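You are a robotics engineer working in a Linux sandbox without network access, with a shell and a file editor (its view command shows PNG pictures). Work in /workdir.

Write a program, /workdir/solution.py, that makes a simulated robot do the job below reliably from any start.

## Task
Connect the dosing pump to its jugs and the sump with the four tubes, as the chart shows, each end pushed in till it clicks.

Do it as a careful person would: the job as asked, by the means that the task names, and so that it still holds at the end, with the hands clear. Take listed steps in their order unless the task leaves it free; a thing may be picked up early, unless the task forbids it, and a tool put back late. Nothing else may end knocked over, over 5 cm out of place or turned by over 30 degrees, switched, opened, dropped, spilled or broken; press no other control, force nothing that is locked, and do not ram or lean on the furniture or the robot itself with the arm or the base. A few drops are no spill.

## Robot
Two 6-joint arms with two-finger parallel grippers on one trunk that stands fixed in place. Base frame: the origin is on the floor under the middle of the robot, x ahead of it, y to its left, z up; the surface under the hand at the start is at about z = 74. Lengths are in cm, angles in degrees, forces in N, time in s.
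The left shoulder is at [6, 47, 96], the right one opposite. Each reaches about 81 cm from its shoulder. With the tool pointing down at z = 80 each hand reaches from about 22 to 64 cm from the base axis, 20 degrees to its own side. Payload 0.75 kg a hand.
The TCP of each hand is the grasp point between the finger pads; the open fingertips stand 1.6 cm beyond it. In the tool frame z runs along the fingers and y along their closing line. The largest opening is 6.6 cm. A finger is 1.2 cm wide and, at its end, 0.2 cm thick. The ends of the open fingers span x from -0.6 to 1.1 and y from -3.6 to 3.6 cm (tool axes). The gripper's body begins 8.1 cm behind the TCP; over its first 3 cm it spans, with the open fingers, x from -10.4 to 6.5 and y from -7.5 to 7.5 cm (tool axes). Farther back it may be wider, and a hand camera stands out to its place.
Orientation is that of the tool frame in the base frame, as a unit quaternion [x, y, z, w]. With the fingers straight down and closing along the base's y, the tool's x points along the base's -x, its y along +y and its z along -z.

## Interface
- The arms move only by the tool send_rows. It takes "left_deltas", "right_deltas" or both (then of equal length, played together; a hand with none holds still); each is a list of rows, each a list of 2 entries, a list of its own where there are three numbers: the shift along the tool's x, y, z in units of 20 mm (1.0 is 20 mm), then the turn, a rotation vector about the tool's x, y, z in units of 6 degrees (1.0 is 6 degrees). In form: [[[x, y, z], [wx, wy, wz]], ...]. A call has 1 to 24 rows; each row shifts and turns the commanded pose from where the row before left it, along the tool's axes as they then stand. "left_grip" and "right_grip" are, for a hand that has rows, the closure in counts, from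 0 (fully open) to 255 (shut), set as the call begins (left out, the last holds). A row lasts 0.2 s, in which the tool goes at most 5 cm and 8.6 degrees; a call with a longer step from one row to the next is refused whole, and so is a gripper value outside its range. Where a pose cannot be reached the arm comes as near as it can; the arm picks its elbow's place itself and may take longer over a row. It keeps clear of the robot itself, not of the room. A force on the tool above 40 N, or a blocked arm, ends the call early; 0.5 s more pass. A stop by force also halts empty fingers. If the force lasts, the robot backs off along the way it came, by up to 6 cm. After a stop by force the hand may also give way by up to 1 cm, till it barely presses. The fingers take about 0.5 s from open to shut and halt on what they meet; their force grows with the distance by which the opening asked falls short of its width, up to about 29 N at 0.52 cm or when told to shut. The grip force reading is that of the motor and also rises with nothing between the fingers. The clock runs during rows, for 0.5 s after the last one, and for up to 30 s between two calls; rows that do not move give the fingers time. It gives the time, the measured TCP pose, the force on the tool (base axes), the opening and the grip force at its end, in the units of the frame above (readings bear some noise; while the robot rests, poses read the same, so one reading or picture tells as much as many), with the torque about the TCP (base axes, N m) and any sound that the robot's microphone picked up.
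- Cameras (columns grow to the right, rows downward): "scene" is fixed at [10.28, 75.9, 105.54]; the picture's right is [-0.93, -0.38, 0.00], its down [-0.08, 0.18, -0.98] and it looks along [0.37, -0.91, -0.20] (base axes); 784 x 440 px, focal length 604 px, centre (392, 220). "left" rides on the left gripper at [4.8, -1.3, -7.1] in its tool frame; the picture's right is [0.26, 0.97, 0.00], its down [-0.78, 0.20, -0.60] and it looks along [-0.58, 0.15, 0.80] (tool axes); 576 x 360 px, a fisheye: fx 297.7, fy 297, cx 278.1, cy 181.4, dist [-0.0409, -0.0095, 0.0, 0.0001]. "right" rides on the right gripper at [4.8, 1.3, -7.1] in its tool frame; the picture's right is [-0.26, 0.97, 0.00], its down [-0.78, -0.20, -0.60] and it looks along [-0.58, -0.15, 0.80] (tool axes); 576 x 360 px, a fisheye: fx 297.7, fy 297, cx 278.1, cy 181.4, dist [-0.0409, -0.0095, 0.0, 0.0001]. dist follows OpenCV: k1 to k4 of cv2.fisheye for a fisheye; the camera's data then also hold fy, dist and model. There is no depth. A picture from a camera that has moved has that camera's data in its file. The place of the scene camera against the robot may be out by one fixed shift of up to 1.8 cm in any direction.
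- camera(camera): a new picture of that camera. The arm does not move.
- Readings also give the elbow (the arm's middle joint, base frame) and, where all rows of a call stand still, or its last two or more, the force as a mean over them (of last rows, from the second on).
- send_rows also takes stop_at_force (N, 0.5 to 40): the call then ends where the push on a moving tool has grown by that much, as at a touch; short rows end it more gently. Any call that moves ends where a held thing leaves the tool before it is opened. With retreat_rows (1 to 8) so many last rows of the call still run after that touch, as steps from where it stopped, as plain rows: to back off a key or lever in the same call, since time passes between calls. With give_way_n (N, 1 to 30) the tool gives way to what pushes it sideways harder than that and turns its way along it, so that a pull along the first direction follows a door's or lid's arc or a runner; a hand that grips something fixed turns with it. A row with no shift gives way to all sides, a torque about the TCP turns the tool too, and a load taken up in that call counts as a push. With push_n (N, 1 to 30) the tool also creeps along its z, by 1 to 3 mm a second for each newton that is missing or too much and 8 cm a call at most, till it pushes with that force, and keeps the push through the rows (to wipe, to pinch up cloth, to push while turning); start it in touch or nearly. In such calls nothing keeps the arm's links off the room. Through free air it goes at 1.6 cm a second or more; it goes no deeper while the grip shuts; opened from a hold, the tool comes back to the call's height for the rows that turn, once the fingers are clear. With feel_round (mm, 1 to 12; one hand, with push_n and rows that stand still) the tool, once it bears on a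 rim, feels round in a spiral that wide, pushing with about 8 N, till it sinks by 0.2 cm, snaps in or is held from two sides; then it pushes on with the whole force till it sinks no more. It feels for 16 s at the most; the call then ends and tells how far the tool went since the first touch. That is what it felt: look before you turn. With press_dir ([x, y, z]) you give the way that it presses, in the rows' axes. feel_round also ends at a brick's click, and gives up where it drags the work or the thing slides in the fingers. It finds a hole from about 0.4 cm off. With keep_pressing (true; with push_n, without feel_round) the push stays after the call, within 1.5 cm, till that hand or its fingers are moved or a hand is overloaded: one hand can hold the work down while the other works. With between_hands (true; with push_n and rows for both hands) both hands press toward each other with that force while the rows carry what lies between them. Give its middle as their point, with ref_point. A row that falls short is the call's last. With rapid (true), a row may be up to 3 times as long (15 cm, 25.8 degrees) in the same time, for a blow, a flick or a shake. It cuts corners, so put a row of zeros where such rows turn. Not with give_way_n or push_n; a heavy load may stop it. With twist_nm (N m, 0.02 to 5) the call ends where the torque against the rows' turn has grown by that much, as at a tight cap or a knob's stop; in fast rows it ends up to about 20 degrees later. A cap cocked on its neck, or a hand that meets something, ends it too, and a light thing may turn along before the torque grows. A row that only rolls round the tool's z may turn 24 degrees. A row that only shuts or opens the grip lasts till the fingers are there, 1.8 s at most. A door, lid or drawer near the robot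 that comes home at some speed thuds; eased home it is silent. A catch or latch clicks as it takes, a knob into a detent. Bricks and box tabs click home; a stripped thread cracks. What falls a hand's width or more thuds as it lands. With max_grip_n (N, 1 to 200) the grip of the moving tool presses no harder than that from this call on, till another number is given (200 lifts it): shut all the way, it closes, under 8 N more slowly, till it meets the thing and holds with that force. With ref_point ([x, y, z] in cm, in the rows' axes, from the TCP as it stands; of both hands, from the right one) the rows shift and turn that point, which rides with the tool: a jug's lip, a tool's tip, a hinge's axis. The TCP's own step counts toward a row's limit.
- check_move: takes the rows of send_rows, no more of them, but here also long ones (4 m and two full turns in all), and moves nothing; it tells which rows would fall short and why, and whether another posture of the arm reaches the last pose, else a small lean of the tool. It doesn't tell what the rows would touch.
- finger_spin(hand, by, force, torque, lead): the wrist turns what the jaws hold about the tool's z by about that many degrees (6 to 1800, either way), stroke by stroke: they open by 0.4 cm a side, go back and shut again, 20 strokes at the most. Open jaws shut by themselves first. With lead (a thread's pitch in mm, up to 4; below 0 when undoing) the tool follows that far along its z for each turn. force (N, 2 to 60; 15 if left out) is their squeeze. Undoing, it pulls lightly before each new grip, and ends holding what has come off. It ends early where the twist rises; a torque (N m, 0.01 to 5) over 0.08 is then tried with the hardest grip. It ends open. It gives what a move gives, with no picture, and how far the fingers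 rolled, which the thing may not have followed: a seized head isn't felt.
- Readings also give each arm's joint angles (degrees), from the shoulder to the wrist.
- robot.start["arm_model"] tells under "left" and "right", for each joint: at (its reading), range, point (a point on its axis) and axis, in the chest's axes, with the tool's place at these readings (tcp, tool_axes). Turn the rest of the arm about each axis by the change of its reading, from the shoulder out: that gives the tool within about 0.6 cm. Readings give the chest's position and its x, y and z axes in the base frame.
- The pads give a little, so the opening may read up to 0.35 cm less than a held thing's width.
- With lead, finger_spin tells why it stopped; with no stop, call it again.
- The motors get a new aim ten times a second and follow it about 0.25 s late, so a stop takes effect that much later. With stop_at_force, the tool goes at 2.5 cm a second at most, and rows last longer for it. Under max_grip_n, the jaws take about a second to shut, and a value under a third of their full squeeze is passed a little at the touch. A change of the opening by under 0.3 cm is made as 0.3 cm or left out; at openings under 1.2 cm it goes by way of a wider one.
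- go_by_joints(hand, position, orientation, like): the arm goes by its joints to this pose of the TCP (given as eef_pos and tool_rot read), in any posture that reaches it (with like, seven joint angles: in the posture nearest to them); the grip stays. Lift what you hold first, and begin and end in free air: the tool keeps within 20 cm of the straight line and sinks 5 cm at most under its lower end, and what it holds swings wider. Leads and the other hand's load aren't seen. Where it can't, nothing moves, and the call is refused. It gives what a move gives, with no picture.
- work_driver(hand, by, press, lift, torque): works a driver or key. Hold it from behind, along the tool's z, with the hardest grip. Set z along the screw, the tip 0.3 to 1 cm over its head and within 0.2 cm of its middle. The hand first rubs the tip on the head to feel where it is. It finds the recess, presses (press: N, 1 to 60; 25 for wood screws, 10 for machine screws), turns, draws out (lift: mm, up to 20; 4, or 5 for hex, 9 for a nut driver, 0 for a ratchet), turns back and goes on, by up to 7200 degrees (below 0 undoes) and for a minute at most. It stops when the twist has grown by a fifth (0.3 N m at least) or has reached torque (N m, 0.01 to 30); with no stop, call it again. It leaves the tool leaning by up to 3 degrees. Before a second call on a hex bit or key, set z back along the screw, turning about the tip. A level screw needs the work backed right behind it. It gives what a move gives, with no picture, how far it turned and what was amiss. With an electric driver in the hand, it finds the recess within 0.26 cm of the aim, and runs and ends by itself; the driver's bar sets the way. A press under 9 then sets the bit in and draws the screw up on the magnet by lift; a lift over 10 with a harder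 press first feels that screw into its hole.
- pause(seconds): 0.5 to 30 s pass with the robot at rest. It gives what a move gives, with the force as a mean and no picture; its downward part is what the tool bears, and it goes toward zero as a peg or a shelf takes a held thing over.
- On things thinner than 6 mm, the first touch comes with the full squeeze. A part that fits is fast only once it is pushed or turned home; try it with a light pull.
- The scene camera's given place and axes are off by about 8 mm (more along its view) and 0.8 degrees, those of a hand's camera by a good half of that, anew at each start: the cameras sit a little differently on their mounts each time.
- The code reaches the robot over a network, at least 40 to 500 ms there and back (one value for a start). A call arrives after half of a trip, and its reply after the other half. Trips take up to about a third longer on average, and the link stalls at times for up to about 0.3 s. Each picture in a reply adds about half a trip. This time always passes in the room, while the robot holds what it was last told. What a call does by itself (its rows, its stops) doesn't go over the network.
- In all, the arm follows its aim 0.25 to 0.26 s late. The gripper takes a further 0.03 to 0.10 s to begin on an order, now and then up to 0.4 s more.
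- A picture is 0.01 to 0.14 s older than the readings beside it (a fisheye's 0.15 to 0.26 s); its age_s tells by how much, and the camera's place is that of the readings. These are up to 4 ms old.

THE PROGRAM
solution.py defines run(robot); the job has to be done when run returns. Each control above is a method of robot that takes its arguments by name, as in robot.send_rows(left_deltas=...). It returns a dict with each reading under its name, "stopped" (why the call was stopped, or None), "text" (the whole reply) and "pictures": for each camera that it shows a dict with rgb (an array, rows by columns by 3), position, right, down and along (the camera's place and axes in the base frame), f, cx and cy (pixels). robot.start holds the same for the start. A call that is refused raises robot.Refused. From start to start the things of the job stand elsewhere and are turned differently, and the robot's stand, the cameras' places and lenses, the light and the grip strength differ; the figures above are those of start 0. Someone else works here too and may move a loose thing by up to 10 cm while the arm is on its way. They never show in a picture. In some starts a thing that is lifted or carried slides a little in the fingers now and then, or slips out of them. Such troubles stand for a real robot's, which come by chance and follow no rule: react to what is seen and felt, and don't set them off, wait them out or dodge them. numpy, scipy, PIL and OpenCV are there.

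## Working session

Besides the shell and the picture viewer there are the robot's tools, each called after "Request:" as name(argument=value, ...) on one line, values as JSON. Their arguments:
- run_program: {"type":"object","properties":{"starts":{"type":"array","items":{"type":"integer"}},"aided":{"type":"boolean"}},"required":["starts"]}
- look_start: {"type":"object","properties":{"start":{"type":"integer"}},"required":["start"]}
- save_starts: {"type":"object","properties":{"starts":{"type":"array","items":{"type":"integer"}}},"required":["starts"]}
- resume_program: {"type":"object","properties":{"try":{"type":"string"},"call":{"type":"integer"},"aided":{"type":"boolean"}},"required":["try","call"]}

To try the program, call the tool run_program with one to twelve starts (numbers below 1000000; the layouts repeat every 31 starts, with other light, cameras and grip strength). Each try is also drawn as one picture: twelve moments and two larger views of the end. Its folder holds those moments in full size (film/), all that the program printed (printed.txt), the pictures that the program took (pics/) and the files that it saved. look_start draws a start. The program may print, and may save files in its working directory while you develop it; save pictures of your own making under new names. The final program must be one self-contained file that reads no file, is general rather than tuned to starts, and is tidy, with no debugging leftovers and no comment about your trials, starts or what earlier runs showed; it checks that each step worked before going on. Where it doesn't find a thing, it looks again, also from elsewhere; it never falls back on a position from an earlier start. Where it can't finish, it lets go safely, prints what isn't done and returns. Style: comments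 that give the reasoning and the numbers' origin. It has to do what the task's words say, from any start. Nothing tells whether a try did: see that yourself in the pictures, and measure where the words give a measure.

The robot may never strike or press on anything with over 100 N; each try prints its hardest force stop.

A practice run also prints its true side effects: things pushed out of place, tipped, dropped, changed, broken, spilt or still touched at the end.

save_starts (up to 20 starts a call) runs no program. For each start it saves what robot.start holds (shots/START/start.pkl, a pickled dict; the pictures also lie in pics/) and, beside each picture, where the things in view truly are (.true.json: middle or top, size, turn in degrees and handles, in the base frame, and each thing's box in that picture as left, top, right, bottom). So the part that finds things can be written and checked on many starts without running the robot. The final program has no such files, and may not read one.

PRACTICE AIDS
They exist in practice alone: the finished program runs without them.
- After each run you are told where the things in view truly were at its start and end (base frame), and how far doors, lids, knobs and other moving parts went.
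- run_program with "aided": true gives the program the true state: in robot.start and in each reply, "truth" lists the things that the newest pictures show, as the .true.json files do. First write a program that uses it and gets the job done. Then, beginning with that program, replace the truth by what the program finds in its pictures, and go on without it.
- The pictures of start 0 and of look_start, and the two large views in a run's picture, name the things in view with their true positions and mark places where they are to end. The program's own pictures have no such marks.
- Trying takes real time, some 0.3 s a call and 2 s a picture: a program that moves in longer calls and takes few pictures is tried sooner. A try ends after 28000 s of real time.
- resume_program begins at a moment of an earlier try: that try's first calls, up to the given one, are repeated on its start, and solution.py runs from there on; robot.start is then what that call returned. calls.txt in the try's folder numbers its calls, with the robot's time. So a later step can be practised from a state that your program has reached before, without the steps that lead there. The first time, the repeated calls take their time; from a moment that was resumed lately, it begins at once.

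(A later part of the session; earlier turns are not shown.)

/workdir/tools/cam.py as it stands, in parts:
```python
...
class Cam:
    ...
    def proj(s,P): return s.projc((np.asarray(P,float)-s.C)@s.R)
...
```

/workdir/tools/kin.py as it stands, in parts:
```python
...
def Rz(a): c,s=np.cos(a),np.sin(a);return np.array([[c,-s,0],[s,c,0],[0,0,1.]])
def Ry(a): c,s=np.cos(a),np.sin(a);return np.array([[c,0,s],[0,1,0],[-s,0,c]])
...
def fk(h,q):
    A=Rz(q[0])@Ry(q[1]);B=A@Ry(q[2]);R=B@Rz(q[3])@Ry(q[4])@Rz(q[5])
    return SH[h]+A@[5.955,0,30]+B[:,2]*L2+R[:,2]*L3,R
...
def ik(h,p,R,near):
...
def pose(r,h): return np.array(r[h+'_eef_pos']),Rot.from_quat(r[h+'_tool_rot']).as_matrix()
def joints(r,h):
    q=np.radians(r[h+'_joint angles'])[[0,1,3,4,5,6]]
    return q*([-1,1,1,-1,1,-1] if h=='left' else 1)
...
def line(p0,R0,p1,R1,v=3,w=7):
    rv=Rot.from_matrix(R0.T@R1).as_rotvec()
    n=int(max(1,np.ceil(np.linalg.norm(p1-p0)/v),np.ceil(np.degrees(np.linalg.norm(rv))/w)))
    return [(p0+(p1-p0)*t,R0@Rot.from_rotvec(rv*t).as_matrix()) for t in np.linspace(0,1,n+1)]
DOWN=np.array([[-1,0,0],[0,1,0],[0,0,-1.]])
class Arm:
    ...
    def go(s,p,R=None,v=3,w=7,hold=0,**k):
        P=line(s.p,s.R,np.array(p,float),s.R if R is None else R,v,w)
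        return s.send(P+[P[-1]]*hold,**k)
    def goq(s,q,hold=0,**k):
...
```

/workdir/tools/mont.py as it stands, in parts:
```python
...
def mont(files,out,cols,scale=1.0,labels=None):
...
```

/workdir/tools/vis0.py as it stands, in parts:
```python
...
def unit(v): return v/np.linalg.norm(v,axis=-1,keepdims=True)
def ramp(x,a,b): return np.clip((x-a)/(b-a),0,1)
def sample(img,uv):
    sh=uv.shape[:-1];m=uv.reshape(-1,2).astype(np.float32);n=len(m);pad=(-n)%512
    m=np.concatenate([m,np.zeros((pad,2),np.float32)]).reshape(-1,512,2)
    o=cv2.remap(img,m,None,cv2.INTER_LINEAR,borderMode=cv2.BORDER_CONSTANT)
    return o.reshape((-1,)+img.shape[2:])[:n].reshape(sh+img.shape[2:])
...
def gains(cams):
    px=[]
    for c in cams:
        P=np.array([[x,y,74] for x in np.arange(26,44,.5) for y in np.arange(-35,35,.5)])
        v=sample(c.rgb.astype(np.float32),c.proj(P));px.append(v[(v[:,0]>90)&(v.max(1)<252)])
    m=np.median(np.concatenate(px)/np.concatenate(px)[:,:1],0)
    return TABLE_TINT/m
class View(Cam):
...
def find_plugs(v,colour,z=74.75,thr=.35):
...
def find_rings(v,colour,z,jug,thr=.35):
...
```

View /workdir/v/a.png

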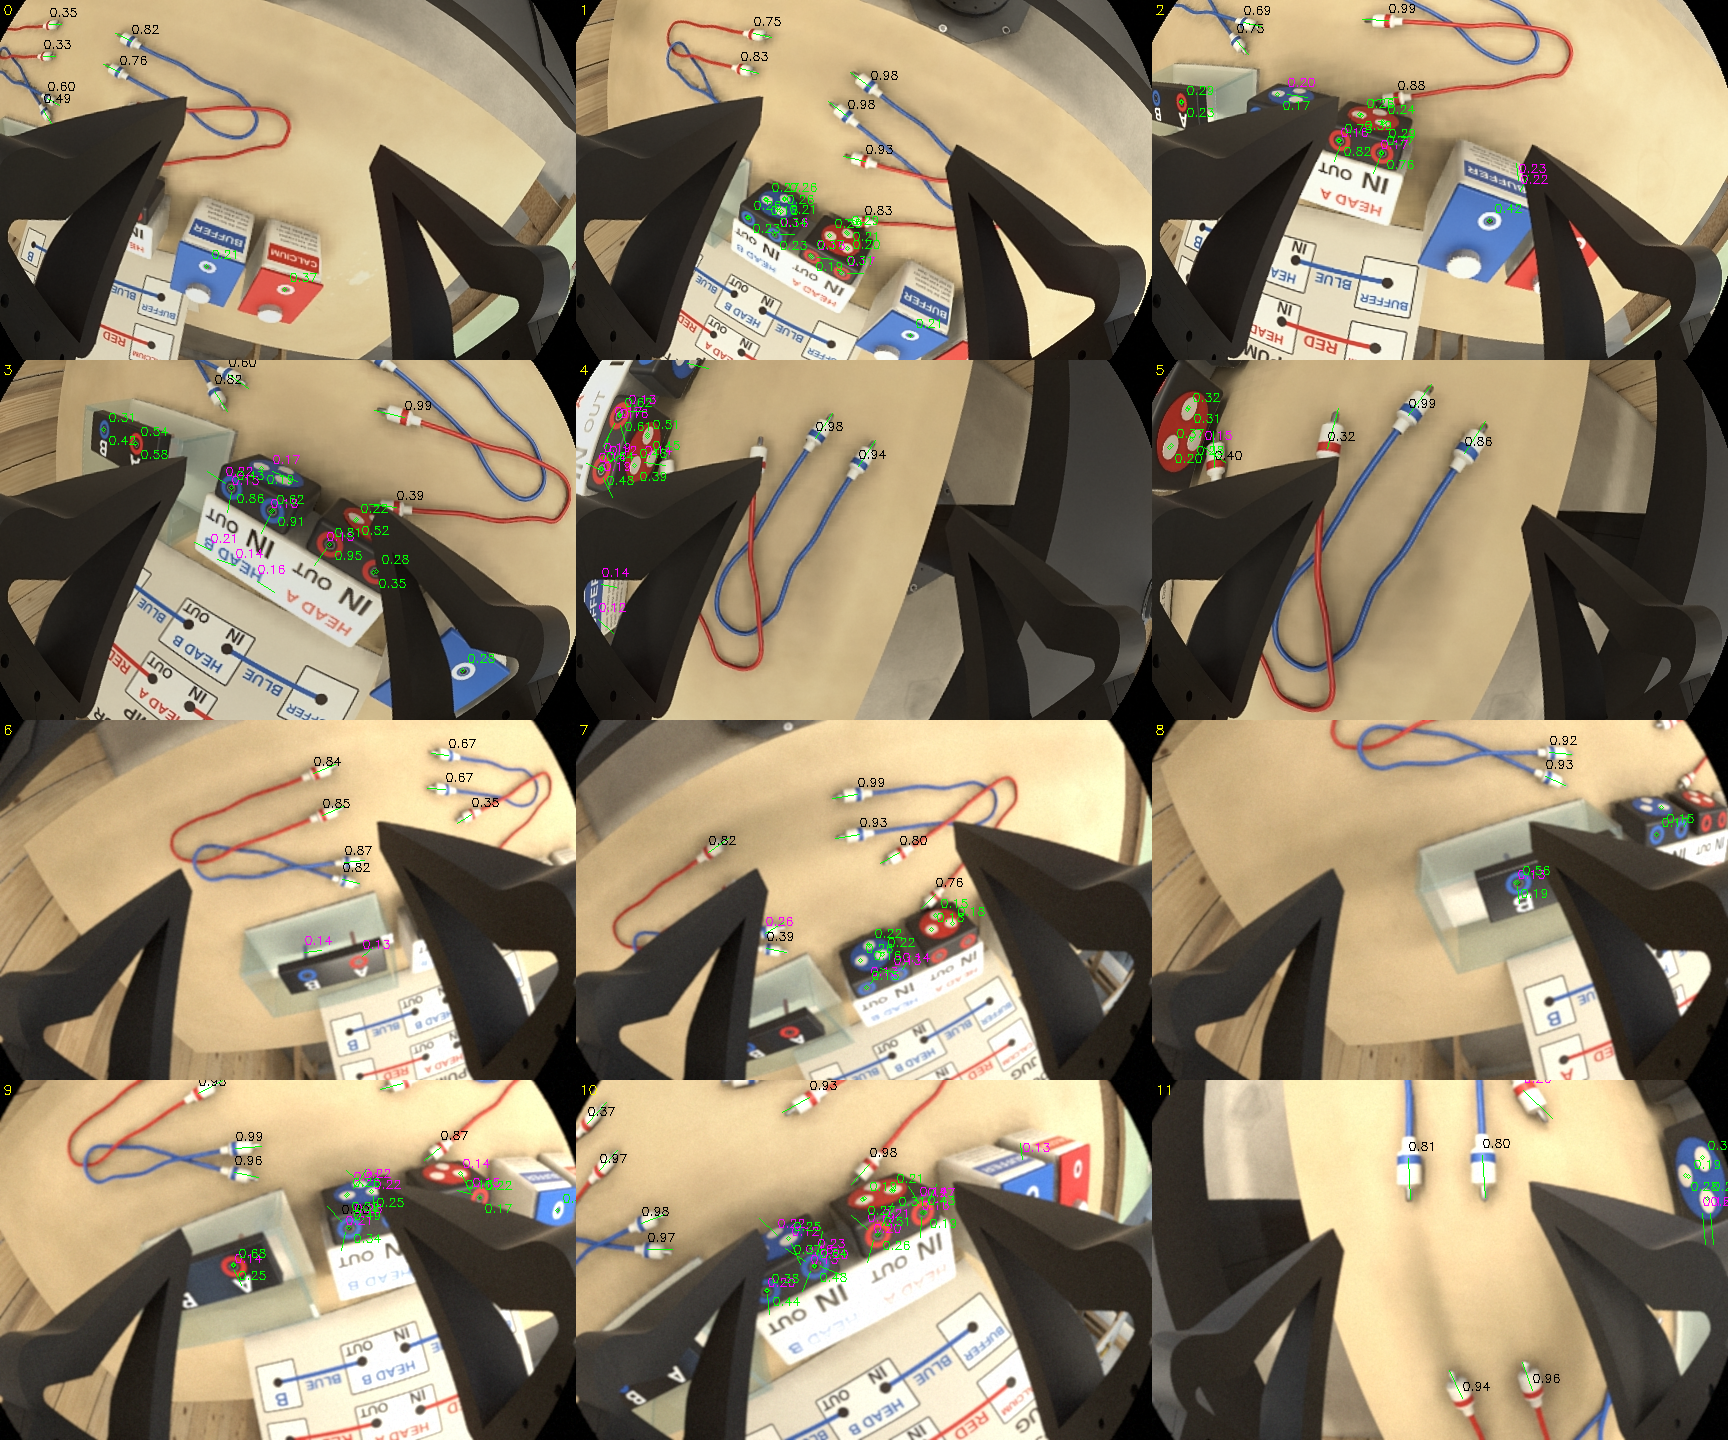

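```bash
cd /workdir; cat >> tools/vis0.py <<'E'
def find_edges(img,uv,nrm,reach):
    """offset along nrm of the steepest fall of img, and its steepness"""
    t=np.arange(-reach-1,reach+1.01,.5)
    f=sample(img,uv[:,None]+t[None,:,None]*nrm[:,None])
    g=f[:,:-2]-f[:,2:];t=t[1:-1]
    i=np.argmax(g*np.exp(-.5*(t/(reach*1.2))**2),1).clip(1,len(t)-2);k=np.arange(len(i))
    a,b,c=g[k,i-1],g[k,i],g[k,i+1]
    return t[i]+.5*np.clip(.5*(a-c)/np.minimum(a-2*b+c,-1e-6),-1,1),b
def fit_ring(v,colour,jug,c,tilt=False,R=(1.1,.58),reach=(3,2,1.5,1.5)):
    a=np.linspace(0,2*np.pi,48,endpoint=False);e=np.c_[np.cos(a),np.sin(a),0*a]
    def pts(x,k=1):
        Q=np.concatenate([e*R[0]*k,e*R[1]*k]);Q=Q+np.c_[0*Q[:,:2],Q[:,:2]@x[4:6]]
        return v.proj(c+x[:3]+Q)
    x=np.zeros(6);sg=np.repeat([1,-1],48);img=v.sig[colour]*(-1 if jug else 1)
    pri=1/np.array([2,2,2,.3,.1 if tilt else 1e-4,.1 if tilt else 1e-4])
    for r in reach:
        uv=pts(x);t=np.concatenate([np.roll(u,-1,0)-np.roll(u,1,0) for u in (uv[:48],uv[48:])]);n=unit(t[:,::-1]*[1,-1])
        n*=np.sign(((pts(x,1.01)-uv)*n).sum(1))[:,None]*sg[:,None]
        off,g=find_edges(img,uv,n,r)
        J=np.stack([((pts(x+np.eye(6)[i]*1e-3)-uv)*n).sum(1)/1e-3 for i in range(6)],1);J[:,3]=1
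        res=off-x[3];w0=ramp(g/np.percentile(g,80),.2,.6);dx=np.zeros(6)
        for _ in range(4):
            w=w0/(1+((res-J@dx)/(.3*r))**2)/.3**2
            dx=np.linalg.solve(J.T@(J*w[:,None])+np.diag(pri**2),J.T@(w*res)-pri**2*x)
        x+=dx
    err=res-J@dx
    return c+x[:3],x[3:],np.mean((w0>.5)&(abs(err)<.6))
E
cat > tools/t2.py <<'E'
import pickle,sys,cv2,numpy as np,time,json
sys.path.insert(0,'tools');from vis0 import *;from kin import *
from scipy.optimize import least_squares
def truth(s):
    T={}
    for d in pickle.load(open(f'runs/006_start{s}/data.pkl','rb')):
        for t in d['truth']: T[(t['name'],tuple(t['centre']))]=t
    return list(T.values())
OUT={}
for s in [0,1,3,4]:
    D=pickle.load(open(f'runs/006_start{s}/data.pkl','rb'));T=truth(s)
    G={h:gains([Cam(d['pic']) for d in D if d['h']==h]) for h in ['left','right']}
    O=[]
    for k,d in enumerate(D):
        v=View(d['pic'],G[d['h']]);o=[]
        for col in ['red','blue']:
            for c,dd,sc in find_plugs(v,col,thr=.6): o.append(('plug',col,c+.6*dd,v.proj(c+.6*dd)))
            for z,kind in [(84.6,'jug'),(84.6,'sump'),(81,'pump')]:
                for c,sc in find_rings(v,col,z,kind=='jug',.25):
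                    if kind=='sump' and c[1]>[t for t in T if 'sump' in t['name']][0]['centre'][1]+8: continue
                    if kind=='pump' and c[1]<[t for t in T if 'pump' in t['name']][0]['centre'][1]-10: continue
                    c2,x,q=fit_ring(v,col,kind=='jug',c)
                    if q>.8: o.append((kind,col,c,v.proj(c2),np.linalg.norm(c2-v.C),x[0]))
        O.append(dict(h=d['h'],r=d['r'],pic={a:b for a,b in d['pic'].items() if a!='rgb'},o=o))
    OUT[s]=(T,O)
pickle.dump(OUT,open('v/obs.pkl','wb'))
E
python3 tools/t2.py; cat > tools/t3.py <<'E'
import pickle,sys,numpy as np
sys.path.insert(0,'tools');from vis0 import *;from kin import *
OUT=pickle.load(open('v/obs.pkl','rb'))
for s,(T,O) in OUT.items():
  print(s)
  for k,d in enumerate(O):
    if s>0 and k%13 not in (0,3,4,10): continue
    e=[];rg=[]
    for o in d['o']:
        if o[0]=='plug':
            P=np.array([t['centre'] for t in T if t['name']==o[1]+' tube plug']);e.append((o[2]-P[np.argmin(np.linalg.norm(P-o[2],axis=1))])[:2])
        else:
            t=[t for t in T if {'jug':{'red':'calcium','blue':'buffer'}[o[1]],'pump':'pump','sump':'sump'}[o[0]] in t['name']][0]
            rg.append('%s%s'%(o[0][0],(Rz(np.radians(t['yaw']+90)).T@(o[2]-t['centre']))[:2].round(1)))
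    print(k,d['h'][0],len(e),np.mean(e,0) if e else '',np.std(e,0) if e else '',*rg)
E
python3 tools/t3.py
```

```text
0
0 l 3 [-0.68 -0.94] [1.33 0.32] j[-5.   0.5]
1 l 4 [-0.46 -0.83] [0.71 0.24] p[-3.7  8. ] p[-3.1  3.7]
2 l 0   j[-2.6 -0.2] j[-1.1 -0.2]
3 l 0   j[-4.5 -1. ] p[-2.8  6.2] p[-2.4  1.6] j[-3.4 -0.4] p[-1.8 -4.3]
4 l 0   p[-3.2  6.6] p[-2.8  2.2] j[-4.  -0.7] p[-2.2 -3.8] p[-1.7 -8.5]
5 l 0   p[-2.3  6.6] p[-1.7  2. ] j[-4.2 -0.3] p[-1.  -4.3]
6 l 0  
7 l 0  
8 l 0  
9 l 2 [ 0.25 -1.18] [0.63 0.25] j[-4.3  0. ]
10 l 4 [-0.5  -0.86] [0.68 0.25] p[-3.3  8.2] p[-2.8  3.9]
11 l 3 [-0.24 -0.42] [0.69 0.29] p[-2.5  8.8] p[-1.9  4.5]
12 l 2 [ 0.84 -1.43] [0.76 0.38] j[-5.  0.] j[-3.8  0.5]
13 r 4 [-0.07 -0.71] [2.07 0.29] s[-7.7  4.4] p[-5.6 -8.1]
14 r 5 [-2.09 -0.51] [0.52 0.14] p[-5.3  5.6] p[-5.6  1.5] p[-5.9 -3.8] p[-6.1 -7.8]
15 r 0   s[-5.7  5.2] s[-6.1 -1.1] p[-3.8 -6.3]
16 r 1 [-2.33 -0.17] [0. 0.] s[-6.6  5.1] p[-4.3  6.8] p[-4.6  2.4] s[-6.8 -1. ] p[-4.8 -3.2] p[-5.1 -7.4]
17 r 0   p[-4.3  6.9] p[-4.5  2.5] j[-3.4 -0.3] p[-4.7 -3.1] p[-4.9 -7.3]
18 r 0   s[-6.6  5.5] p[-3.5  1.2] p[-3.1  5.4] p[-4.4 -8.2] p[-4.  -4.2]
19 r 0   p[-2.2 -9. ]
20 r 0   s[-4.4  4. ] s[-5.1 -1.6]
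21 r 0   p[-2.8  0.8] p[-3.5 -4.4]
22 r 3 [ 0.61 -0.61] [2.15 0.18] p[-4.8  1.6] p[-5.  -3.8] p[-5.3 -8. ]
23 r 4 [-1.32  0.33] [0.35 0.13] p[-3.5  6.3] p[-3.7  2.1]
24 r 2 [-0.86  0.39] [0.45 0.06] p[-3.   1.9]
25 r 3 [-0.78 -0.42] [2.07 0.31] s[-7.1  4.8] p[-4.8 -3.7] p[-5.1 -7.9]
1
0 l 2 [-0.53  3.07] [0.15 0.14]
3 l 4 [0.37 2.81] [0.9  0.78] p[-3.   3.7] p[-2.6  7.9] j[-1.1  1.4]
4 l 3 [0.37 2.65] [0.97 0.68] s[-7.   8.3] p[-3.   3.4] s[-7.6  3.4] p[-4.3 -6. ] p[-3.8 -2. ]
10 l 2 [-0.41  1.21] [0.19 0.23] p[-3.3  1. ] p[-2.5  5.3]
13 r 6 [-0.32  1.73] [0.2  0.29]
16 r 4 [-0.1   1.18] [0.27 0.31] s[-4.3  6.2] p[-3.1 -5.5]
17 r 5 [0.46 0.77] [0.29 0.23] p[-2.5  4.1] p[-2.4 -1.8]
23 r 5 [0.57 0.86] [0.15 0.26]
3
0 l 1 [ 1.94 -0.01] [0. 0.]
3 l 1 [-1.19 -1.04] [0. 0.] j[-3.4 -1.2] p[-4.7  5.3] p[-4.9  0.9] j[-3.9 -1.1] p[-5.2 -4.9]
4 l 2 [ 0.02 -0.69] [0.01 0.02] p[-3.6  5.5] p[-3.7  1. ]
10 l 1 [ 0.88 -0.69] [0. 0.]
13 r 6 [1.42 0.71] [0.45 0.27]
16 r 4 [1.   0.19] [0.47 0.46] p[-2.1  3.8] p[-1.9 -2.2] p[-1.7 -6.8]
17 r 1 [0.3  0.45] [0. 0.] j[-3.2  1.7] p[-2.4  7.4] j[-2.4  1.6]
23 r 4 [ 1.87 -0.79] [0.64 0.55]
4
0 l 6 [-0.84  0.77] [1.79 0.52] p[-6.   7.6]
3 l 1 [-2.24  0.14] [0. 0.] s[-5.6  5.7] p[-5.  3.] p[-5.1  7.3] j[-4.8 -0.3] p[-4.7 -6.9] p[-4.9 -2.5]
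4 l 2 [-1.38  0.1 ] [0.14 0.1 ] s[-5.   5.3] p[-4.3  3.1] p[-4.4  7.4] s[-4.9 -1.5] p[-4.1 -6.8] p[-4.2 -2.4]
10 l 6 [-1.28 -0.58] [0.22 0.08] p[-3.6 -6.9]
13 r 2 [-0.69 -1.46] [0.1  0.07] s[-5.8 -2.5]
16 r 0   s[-5.   4.4] p[-3.4  2. ] p[-3.3  6.1] s[-5.1 -1.8] p[-3.5 -7.7] p[-3.5 -3.5]
17 r 1 [-0.6  -0.23] [0. 0.] s[-4.8  4.9] p[-3.5  2.5] p[-3.5  6.7] p[-3.6 -7.3] p[-3.5 -3. ]
23 r 4 [-0.48 -0.18] [0.1  0.04] p[-3.6 -7.4] p[-3.6 -3.3]
```

```bash
cd /workdir; cat > tools/t4.py <<'E'
import pickle,sys,numpy as np
sys.path.insert(0,'tools');from vis0 import *;from kin import *
from scipy.optimize import least_squares
OUT=pickle.load(open('v/obs.pkl','rb'))
def marks(T,g):
    M=[]
    for t in T:
        n=t['name'];c=np.array(t['centre'])
        if 'plug' in n: M.append(('plug',n.split()[0],np.r_[c[:2],74.75]));continue
        if 'yaw' not in t or 'chart' in n: continue
        f=lambda x,y,z:np.r_[(c+Rz(np.radians(t['yaw']+90))@[x,y,0])[:2],z]
        if 'jug' in n: M.append(('jug','red' if 'calc' in n else 'blue',f(g[0],0,g[1])))
        if 'pump' in n: M+=[('pump','red',f(g[2],g[3],g[5])),('pump','red',f(g[2],g[4],g[5])),('pump','blue',f(g[2],-g[4],g[5])),('pump','blue',f(g[2],-g[3],g[5]))]
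        if 'sump' in n: M+=[('sump','red',f(g[6],g[7],g[9])),('sump','blue',f(g[6],g[8],g[9]))]
    return M
g=np.array([-2.8,84.6,-3.5,7,2.8,81,-4.5,5,-1.3,84.6])
def grav(h,q):
    A=Rz(q[0])@Ry(q[1]);B=A@Ry(q[2]);C=B@Rz(q[3]);R=C@Ry(q[4])@Rz(q[5])
    e=A@[5.955,0,30];w=e+B[:,2]*30;m=[(e*.7,.8),(e+B[:,2]*15,.75),(w+R[:,2]*8-R[:,0]*1,.9)]
    t=lambda ax,p,i:sum(np.cross(c-p,[0,0,-9.81*k])@ax/100 for c,k in m[i:])
    return np.array([0,t(A[:,1],0,0),t(A[:,1],e,1),t(B[:,2],w,2),t(C[:,1],w,2),t(R[:,2],w,2)])
def campose(d,x):
    h=d['h'];q=d['q'];p,R=fk(h,q);c=d['cam0']
    Cl=R.T@(c[0]-p);Rl=R.T@c[1]
    p,R=fk(h,q+np.radians(x[:6]+x[12:18]*d['g']))
    return p+R@(Cl+x[6:9])+x[18:21],R@Rot.from_rotvec(np.radians(x[9:12])).as_matrix()@Rl
SETS=[]
for s,(T,O) in OUT.items():
  for h in ['left','right']:
    L=[]
    for d in O:
        if d['h']!=h or not d['o']: continue
        c=Cam(dict(d['pic'],rgb=None));d['c']=c;d['cam0']=(c.C.copy(),c.R.copy());d['q']=ik(h,*pose(d['r'],h),joints(d['r'],h));d['g']=grav(h,d['q']);L.append(d)
    SETS.append([s,h,T,L,np.zeros(21)])
def resid(S,x,g,assoc=None):
    M=marks(S[2],g);P=np.array([m[2] for m in M]);r=[];a=[]
    for d in S[3]:
        c=d['c'];c.C,c.R=campose(d,x);uv=c.proj(P)
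        for o in d['o']:
            if assoc is None: i=min((i for i,m in enumerate(M) if m[0]==o[0] and m[1]==o[1]),key=lambda i:np.linalg.norm(uv[i]-o[3]))
            else: i=assoc[len(a)]
            a.append(i);r.append((uv[i]-o[3])*(.5 if o[0]=='plug' else 1))
    return np.array(r),a
SIG=np.r_[[3]*6,[.4]*3,[.6]*3,[1e-3,.3,.6,2,2,2],[.3]*3]
if __name__=='__main__':
  for it in range(3):
    for S in SETS:
        for sc in ([10,5,2] if it==0 else [1]):
            a=resid(S,S[4],g)[1]
            S[4]=least_squares(lambda x:np.r_[(lambda r:r/np.sqrt(1+(r**2).sum(1,keepdims=True)/(2*sc)**2)**.7)(resid(S,x,g,a)[0]).ravel()/sc,x/SIG],S[4],x_scale=SIG,max_nfev=8).x
    A=[resid(S,S[4],g)[1] for S in SETS]
    def F(y): return np.concatenate([np.r_[resid(S,y[10+21*k:31+21*k],y[:10],A[k])[0].ravel(),y[10+21*k:31+21*k]/SIG] for k,S in enumerate(SETS)])
    if it<2:
        from scipy.sparse import lil_matrix
        y=np.r_[g,np.concatenate([S[4] for S in SETS])];sp=lil_matrix((len(F(y)),len(y)));sp[:,:10]=1;i=0
        for k,S in enumerate(SETS): n=2*len(A[k])+21;sp[i:i+n,10+21*k:31+21*k]=1;i+=n
        from scipy.optimize._numdiff import approx_derivative
        for _ in range(3):
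            r=F(y);J=approx_derivative(F,y,method='2-point',abs_step=1e-4,sparsity=sp).toarray();w=1/(1+(r/1.5)**2);y=y-np.linalg.solve(J.T@(J*w[:,None]),J.T@(w*r))
        g=y[:10]
        for k,S in enumerate(SETS): S[4]=y[10+21*k:31+21*k]
    print(g)
  for S in SETS:
    r=np.linalg.norm(resid(S,S[4],g)[0],axis=1);x=S[4];print(S[0],S[1],len(r),np.percentile(r,[50,80,95]),'\n  q',x[:6],'cam',x[6:9],x[9:12],'g',x[13:18],'b',x[18:])
  pickle.dump((g,[S[4] for S in SETS]),open('v/cal.pkl','wb'))
E
time python3 tools/t4.py
```

```text
[-2.99 84.51 -3.59  6.9   2.7  81.9  -4.51  5.2  -1.19 84.54]
[-2.99 84.51 -3.59  6.9   2.7  81.91 -4.51  5.21 -1.19 84.54]
[-2.99 84.51 -3.59  6.9   2.7  81.91 -4.51  5.21 -1.19 84.54]
0 left 44 [0.35 0.59 0.78] 
  q [-1.22  0.72 -1.    3.64  0.88  2.98] cam [ 0.3  -0.37 -0.16] [-0.22  0.18  0.17] g [-0.03  0.15  0.35 -0.14 -0.12] b [ 0.06 -0.28  0.11]
0 right 61 [0.31 0.62 0.92] 
  q [ 1.01  0.61  0.31 -3.04 -2.42 -1.39] cam [-0.17 -0.06 -0.52] [ 0.25 -0.32 -0.05] g [-0.01 -0.06  0.02 -0.13  0.4 ] b [-0.5   0.32  0.04]
1 left 51 [0.28 0.44 0.61] 
  q [ 1.94 -0.42  0.78 -5.34 -1.4  -1.83] cam [-0.23  0.1  -0.06] [ 0.45 -0.06 -0.08] g [-0.   -0.07  0.04 -0.22 -0.14] b [-0.25 -0.03 -0.07]
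1 right 54 [0.52 0.68 0.9 ] 
  q [ 0.13  0.57  0.29 -0.68  1.09  2.34] cam [-0.18 -0.06  0.18] [-0.09 -0.14  0.1 ] g [-0.03 -0.07  0.18 -0.18  0.46] b [ 0.32 -0.06 -0.04]
3 left 34 [0.32 0.6  0.75] 
  q [-0.51  0.48  0.13  1.79  0.12 -3.3 ] cam [-0.27  0.29 -0.05] [-0.33 -0.04 -0.17] g [-0.01 -0.12  0.25 -0.01  0.16] b [-0.06 -0.16  0.09]
3 right 50 [0.44 0.7  1.07] 
  q [-0.87  0.85 -0.42  2.52  1.96  1.46] cam [-0.59 -0.42  0.8 ] [0.04 0.23 0.11] g [-0.05 -0.1  -0.1   0.09  0.05] b [ 0.39 -0.24 -0.21]
4 left 66 [0.38 0.65 0.88] 
  q [-1.43  0.02 -0.35  4.23 -1.66 -0.77] cam [-0.17 -0.13 -0.55] [ 0.58 -0.25  0.  ] g [ 0.02  0.08  0.31  0.07 -0.07] b [-0.46 -0.23 -0.16]
4 right 48 [0.46 0.79 1.21] 
  q [ 0.58  0.52 -0.25 -1.   -1.87 -0.91] cam [ 0.12 -0.14 -0.63] [-0.43 -0.11 -0.01] g [-0.01  0.01  0.08 -0.13 -0.02] b [-0.52 -0.01  0.03]
real	0m10.128s
user	0m10.691s
sys	0m0.080s
```

```bash
cd /workdir; cat > solution.py <<'E'
import sys,pickle;sys.path.insert(0,'/workdir/tools')
from kin import *
def run(robot):
    D=[]
    arms={h:Arm(robot,h) for h in ['left','right']}
    def shot(h,tag):
        r=robot.pause(seconds=.5)
        c=robot.camera(camera=h);D.append(dict(h=h,tag=tag,pic=c['pictures'][h],r={k:v for k,v in r.items() if k not in('pictures','text','truth','arm_model')}))
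    L,R=arms['left'],arms['right']
    R.go([30,-30,104],DOWN)
    L.go([30,20,104],DOWN,grip=0)
    # right camera looks along +y, horizontally
    Rr=Rz(np.pi/2)@Ry(-np.radians(50))@DOWN
    R.go([33,-10,104],Rr,grip=0)
    for a in [0,45,90,-45,-90]:
        L.go([32,10,101],Rz(np.radians(a))@DOWN,grip=0);shot('right',a)
        if a in (0,90):
            L.go(L.p,grip=190,hold=3);shot('right',a)
    L.go([32,14,104],DOWN,grip=0)
    R.go([30,-30,104],DOWN)
    for A,sg in ((L,1),(R,-1)):
        A.go([30,36*sg,86],Ry(.3)@DOWN)
        for g in [0,64,128,190,255]:
            A.go(A.p,grip=g,hold=3);shot(A.h,g)
    pickle.dump(D,open('data.pkl','wb'))
E
```

```text
(no output)
```

Request:
run_program(starts=[0])

```text
start 0: the program ran to its end; ended at 69 s after 58 calls; force stops 0; side effects: none; picture: runs/007_start0/film.png
truly, at the start (base frame, cm): red dosing tube middle [35.8, 4.9, 74.3]; red tube plug middle [29.0, -4.7, 74.8], turned -19.0 degrees; red tube plug middle [33.3, -6.3, 74.8], turned 158.0 degrees; blue dosing tube middle [30.5, 20.3, 74.4]; blue tube plug middle [28.7, 8.7, 74.8], turned -179.0 degrees; blue tube plug middle [33.3, 8.9, 74.8], turned 6.0 degrees; red dosing tube middle [28.1, -34.3, 74.4]; red tube plug middle [26.5, -22.7, 74.8], turned -2.0 degrees; red tube plug middle [31.1, -23.0, 74.8], turned 175.0 degrees; blue dosing tube middle [38.5, -32.1, 74.4]; blue tube plug middle [37.3, -20.5, 74.8], turned 173.0 degrees; blue tube plug middle [41.9, -20.9, 74.8], turned -2.0 degrees; nano sump middle [50.9, -29.0, 79.3], turned -88.0 degrees; twin dosing pump middle [52.0, -5.0, 78.0], turned -85.0 degrees; buffer jug middle [50.6, 12.3, 79.9], turned -107.0 degrees; calcium jug middle [50.6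, 24.3, 79.9], turned -91.0 degrees
truly, at the end (base frame, cm): red dosing tube middle [35.8, 4.9, 74.3]; red tube plug middle [29.0, -4.7, 74.8], turned -19.0 degrees; red tube plug middle [33.3, -6.3, 74.8], turned 158.0 degrees; blue dosing tube middle [30.5, 20.3, 74.4]; blue tube plug middle [28.7, 8.7, 74.8], turned -179.0 degrees; blue tube plug middle [33.3, 8.9, 74.8], turned 6.0 degrees; red dosing tube middle [28.1, -34.3, 74.4]; red tube plug middle [26.5, -22.7, 74.8], turned -2.0 degrees; red tube plug middle [31.1, -23.0, 74.8], turned 175.0 degrees; blue dosing tube middle [38.5, -32.1, 74.4]; blue tube plug middle [37.3, -20.5, 74.8], turned 173.0 degrees; blue tube plug middle [41.9, -20.9, 74.8], turned -2.0 degrees; nano sump middle [50.9, -29.0, 79.3], turned -88.0 degrees; calcium jug middle [50.6, 24.3, 79.9], turned -91.0 degrees; buffer jug middle [50.6, 12.3, 79.9], turned -107.0 degrees; twin dosing pump middle [52.0, -5.0, 78.0], turned -85.0 degrees
```

```bash
cd /workdir; cat > tools/t5.py <<'E'
import pickle,sys,numpy as np
sys.path.insert(0,'tools');from vis0 import *;from kin import *;from mont import mont
g,X=pickle.load(open('v/cal.pkl','rb'))
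import t4
D=pickle.load(open('runs/007_start0/data.pkl','rb'))
ims=[]
for d in D[:7]:
    c=Cam(d['pic']);d['cam0']=(c.C.copy(),c.R.copy());d['q']=ik('right',*pose(d['r'],'right'),joints(d['r'],'right'));d['g']=t4.grav('right',d['q'])
    c.C,c.R=t4.campose(d,X[1])
    q=ik('left',*pose(d['r'],'left'),joints(d['r'],'left'));p,R=fk('left',q+np.radians(X[0][:6]+X[0][12:18]*t4.grav('left',q)));p=p+X[0][18:]
    ax=0 if d['tag']==0 else 1
    if d['tag'] in (45,-45,-90): continue
    u=np.arange(-13,10,1/36);z=np.arange(-19,3,1/36)
    P=p+u[None,:,None]*R[:,ax]+z[:,None,None]*R[:,2]
    im=cv2.remap(c.rgb,c.proj(P).astype(np.float32),None,cv2.INTER_CUBIC)[...,::-1]
    im=(255*(im/255.)**.6).astype(np.uint8)
    for a in range(-12,10,2): cv2.line(im,((a+13)*36,0),((a+13)*36,900),(0,255,0) if a else (0,0,255),1);cv2.putText(im,str(a),((a+13)*36+2,30),0,.5,(0,255,255))
    for a in range(-18,3,2): cv2.line(im,(0,(a+19)*36),(900,(a+19)*36),(0,255,0) if a else (0,0,255),1);cv2.putText(im,str(a),(2,(a+19)*36-2),0,.5,(0,255,255))
    ims.append(im);print(R.T@(c.C-p),d['r']['left_grip_width'])
mont(ims,'v/a.png',2,1)
mont([d['pic']['rgb'][...,::-1] for d in D[:12]],'v/b.png',3,.8)
E
python3 tools/t5.py
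```

```text
[ -1.37 -28.67  -5.2 ] 6.6
[ -1.39 -28.59  -5.09] 1.68
[28.48 -1.58 -5.25] 6.6
[28.38 -1.4  -5.15] 1.68
```

View /workdir/v/a.png

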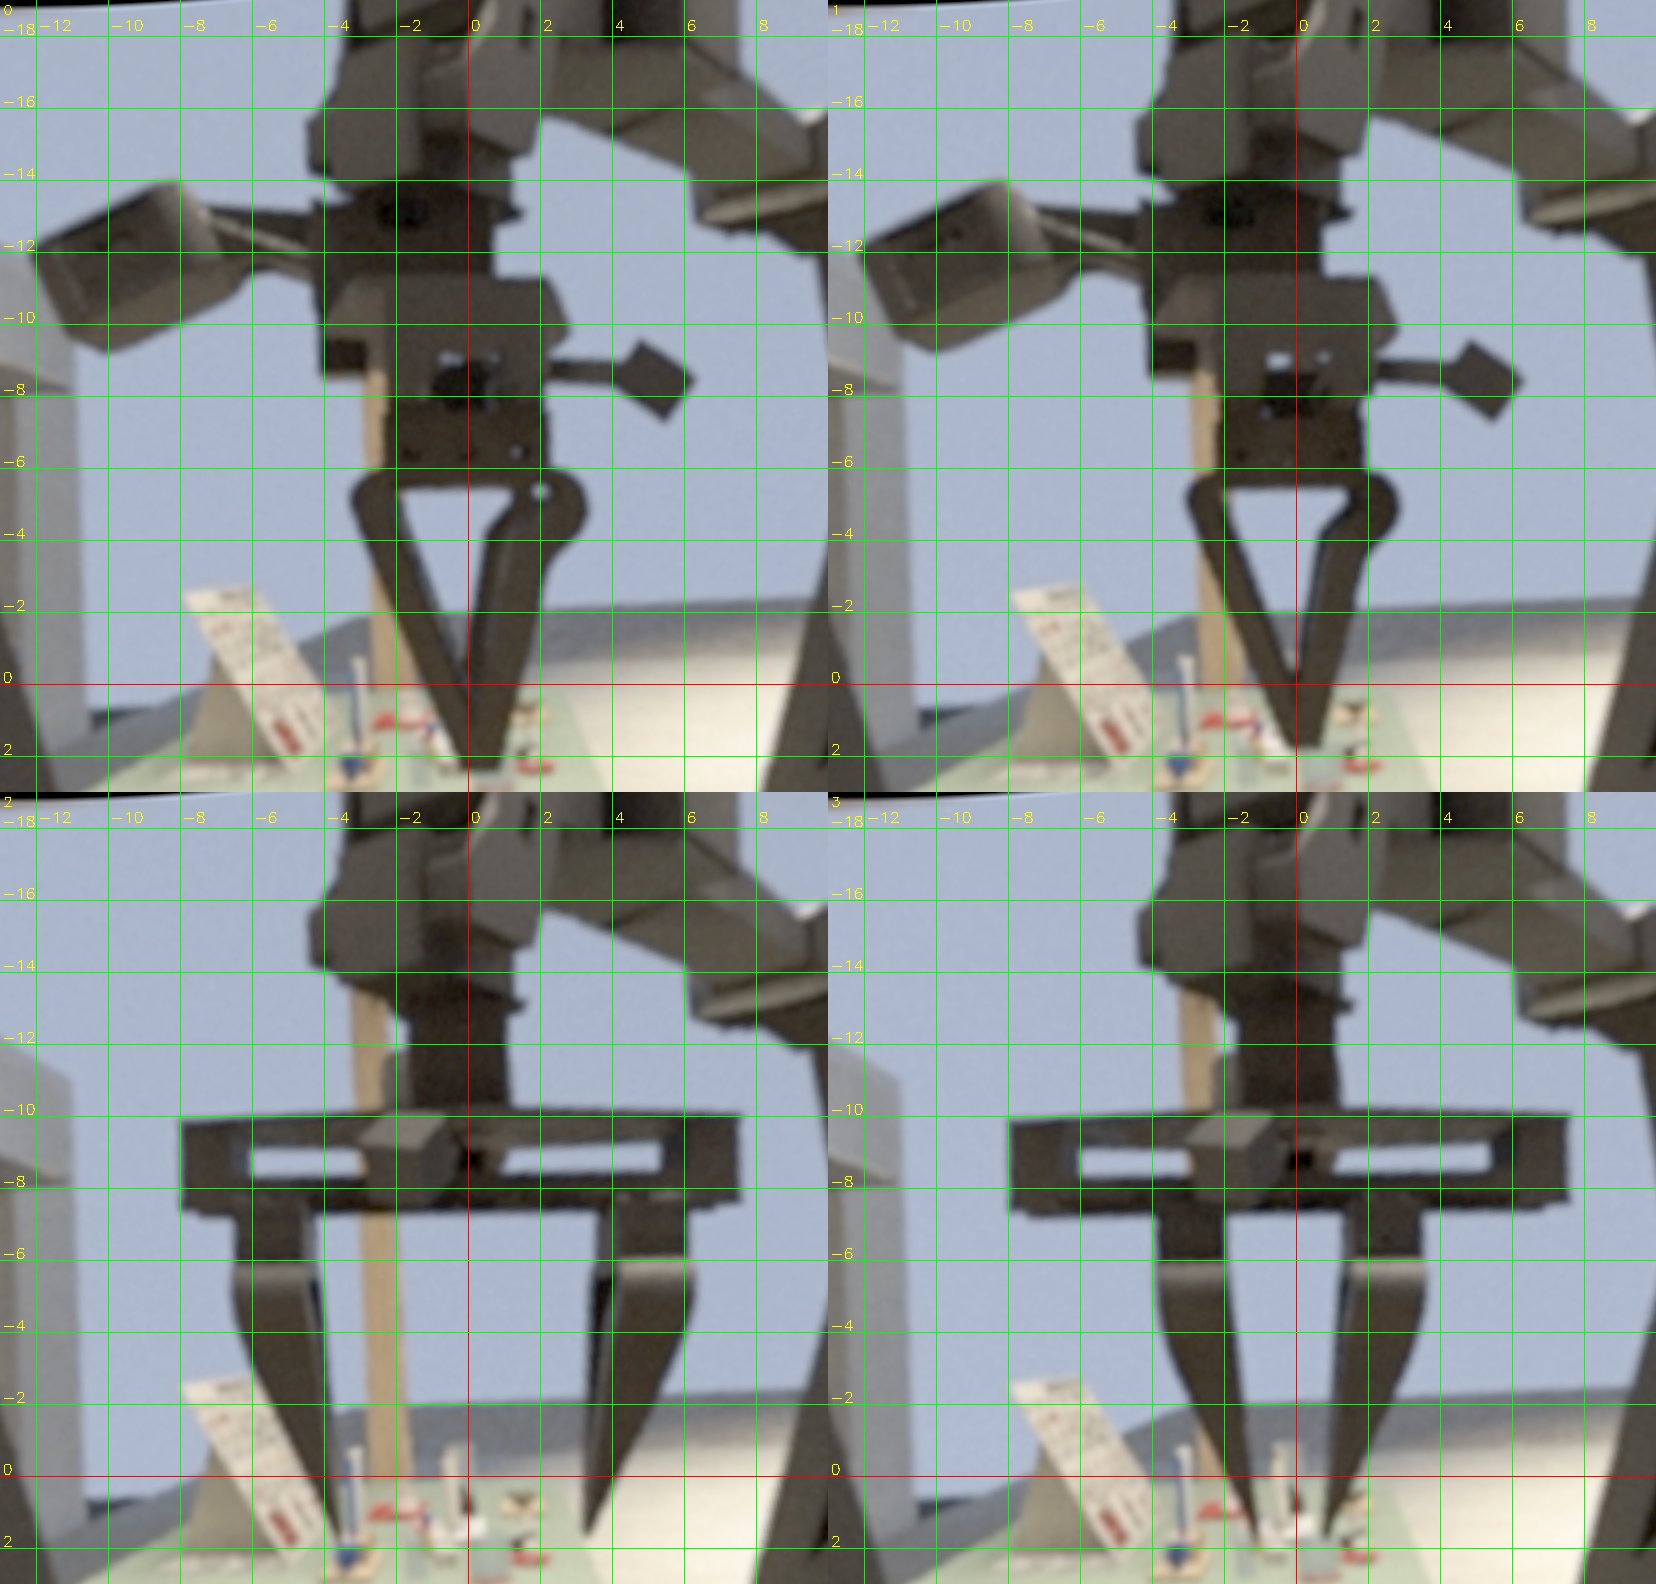

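```bash
cd /workdir; cat > tools/dev.py <<'E'
import pickle,numpy as np
from kin import *
from vis0 import unit
g,X=pickle.load(open('/workdir/v/cal.pkl','rb'))
CAL={(s,h):X[2*i+j] for i,s in enumerate([0,1,3,4]) for j,h in enumerate(['left','right'])}
UP=np.radians([.3,.35,.55,.3,.1,.3]);DN=np.radians([.3,1.05,.55,.3,.3,.3])
LOG=[];PICS=[]
class DArm(Arm):
    def __init__(s,robot,h,start):
        super().__init__(robot,h);x=CAL[start,h];s.off=np.radians(x[:6]);s.b=x[18:];s.T={}
    def send(s,P,grip=None,**k):
        r=super().send(P,grip,**k)
        LOG.append((s.h,ik(s.h,s.p,s.R,joints(r,s.h)),s.q(),r[s.h+'_wrist_force'],r[s.h+'_moment'],k,r['stopped']));return r
    def q(s):
        q=joints(s.r,s.h);q2=ik(s.h,*pose(s.r,s.h),q);return q if q2 is None else (q+q2)/2
    def true(s): p,R=fk(s.h,s.q()+s.off);return p+s.b,R
    def want(s,p,R,near=None): return ik(s.h,np.array(p)-s.b,R,s.q() if near is None else near)-s.off
    def qc(s): return ik(s.h,s.p,s.R,s.q())
    def to(s,p,R,v=3,**k):
        q=s.want(p,R);d=q-s.q();return s.go(*fk(s.h,q+np.where(d>0,UP,-DN)*np.clip(abs(d)/.003,0,1)),v=v,hold=1,**k)
    def fine(s,p,R,n=4,tol=.1):
        for i in range(n):
            e=s.true()[0]-p
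            if np.linalg.norm(e)<tol: break
            q=s.want(p,R);d=q-s.q();c=s.qc()
            c=np.where(abs(d)<.001,c,q+np.where(d>0,np.maximum(UP,c-s.q()),np.minimum(-DN,c-s.q())))
            s.go(*fk(s.h,c),hold=1)
        e=s.true()[0]-p;print(' fine',i,e,np.degrees(Rot.from_matrix(s.true()[1]@R.T).as_rotvec()))
    def shot(s,tag='',cam=None):
        c=s.robot.camera(camera=cam or s.h);PICS.append(dict(h=cam or s.h,tag=tag,pic=c['pictures'][cam or s.h],r={k:v for k,v in s.r.items() if k not in('pictures','text','truth','arm_model')},truth=c.get('truth')));return c.get('truth')
def save(): pickle.dump((LOG,PICS),open('data.pkl','wb'))
def plugs(T,col):
    out=[]
    ends=[np.array(t['corners'][i]) for t in T if t['name']==col+' dosing tube' for i in (0,-1)]
    for t in T:
        if t['name']==col+' tube plug':
            c=np.array(t['centre']);out.append((c,t['tilt'],t['yaw']))
    return out
def ports(T):
    P={}
    for t in T:
        n=t['name'];c=np.array(t['centre'])
        if 'yaw' not in t: continue
        f=lambda x,y,z:np.r_[(c+Rz(np.radians(t['yaw']+90))@[x,y,0])[:2],z]
        if 'jug' in n: P[n[:3]]=f(-3,0,84.5)
        if 'pump' in n: P.update(Ai=f(-3.6,6.9,81.9),Ao=f(-3.6,2.7,81.9),Bi=f(-3.6,-2.7,81.9),Bo=f(-3.6,-6.9,81.9))
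        if 'sump' in n: P.update(SA=f(-4.5,5.2,84.55),SB=f(-4.5,-1.2,84.55))
    return P
GP=np.array([0.02,0,1.0])
def frame(d,n,a):
    """tool axes: plug axis d, n the perpendicular way the fingers point"""
    a=np.radians(a);x=d*np.cos(a)-n*np.sin(a);z=d*np.sin(a)+n*np.cos(a);return np.c_[x,np.cross(z,x),z]
def short(r,h): return ' | '.join(l for l in r['text'].split('\n') if not any(l.startswith(k) for k in ('left_','right_','chest','clock','left joints','right joints')))+f" F={r[h+'_wrist_force']} w={r[h+'_grip_width']} stop={r['stopped']}"
E
cat > solution.py <<'E'
import sys,pickle;sys.path.insert(0,'/workdir/tools')
from dev import *
def run(robot):
    L,R=DArm(robot,'left',0),DArm(robot,'right',0)
    T=robot.start['truth'];P=ports(T)
    R.go([30,-40,108],DOWN)
    A=L;a=35
    c=np.array([33.3,-6.3,74.75]);d=unit(c-[34.0,-4.6,74.75]);gp=c-.15*d;dn=np.array([0,0,-1.])
    Rp=frame(d,dn,a);p=gp-Rp@GP
    q=A.want(p+[0,0,8],Rp,np.radians([-60,30,60,0,60,-150]));print(np.degrees(q))
    A.goq(q,grip=130);A.shot()
    A.to(p+[0,0,2.5],Rp);A.fine(p+[0,0,2.5],Rp);A.shot()
    A.to(p+[0,0,.2],Rp,v=1);A.fine(p,Rp);A.shot()
    r=A.go(A.p,grip=255,hold=3);print(short(r,'left'));print(plugs(A.shot(),'red'))
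    A.to(p+[0,0,12],Rp);print(plugs(A.shot(),'red'))
    port=P['cal'];n=np.array([np.cos(.3),-np.sin(.3),0]);Ri=frame(dn,n,a);pi=port+[0,0,2.25]-Ri@GP
    print(np.degrees(A.want(pi,Ri,np.zeros(6))),np.degrees(A.want(pi,Ri,np.radians([-30,0,100,180,0,180]))))
    A.to(pi+[-5,-8,6],Ri,v=2);print(plugs(A.shot(),'red'));A.shot(cam='scene')
    A.to(pi+[0,0,3],Ri,v=2);print(plugs(A.shot(),'red'))
    A.to(pi+[0,0,.7],Ri,v=2);A.fine(pi+[0,0,.7],Ri);print(port,plugs(A.shot(),'red'));A.shot(cam='scene');print(np.degrees(A.q()))
    pd=A.R.T@(fk('left',A.q())[1]@A.true()[1].T@dn)
    r=A.r=robot.send_rows(left_deltas=[[[0,0,0],[0,0,0]]]*4,push_n=20,feel_round=4,press_dir=list(pd));print(short(r,'left'),r['clock'])
    print(A.true()[0]-pi,np.degrees(Rot.from_matrix(A.true()[1]@Ri.T).as_rotvec()))
    print(port,plugs(A.shot(),'red'));print(r['text'])
    A.p,A.R=pose(r,'left')
    r=A.go(A.p,grip=150,hold=3);print(short(r,'left'),A.true()[0]-pi);print(port,plugs(A.shot(),'red'))
    A.go(A.p-n*5+[0,0,2]);print(port,plugs(A.shot(),'red'))
    A.go(A.p-n*8+[0,0,6]);A.shot(cam='scene')
    save()
E
```

```text
(no output)
```

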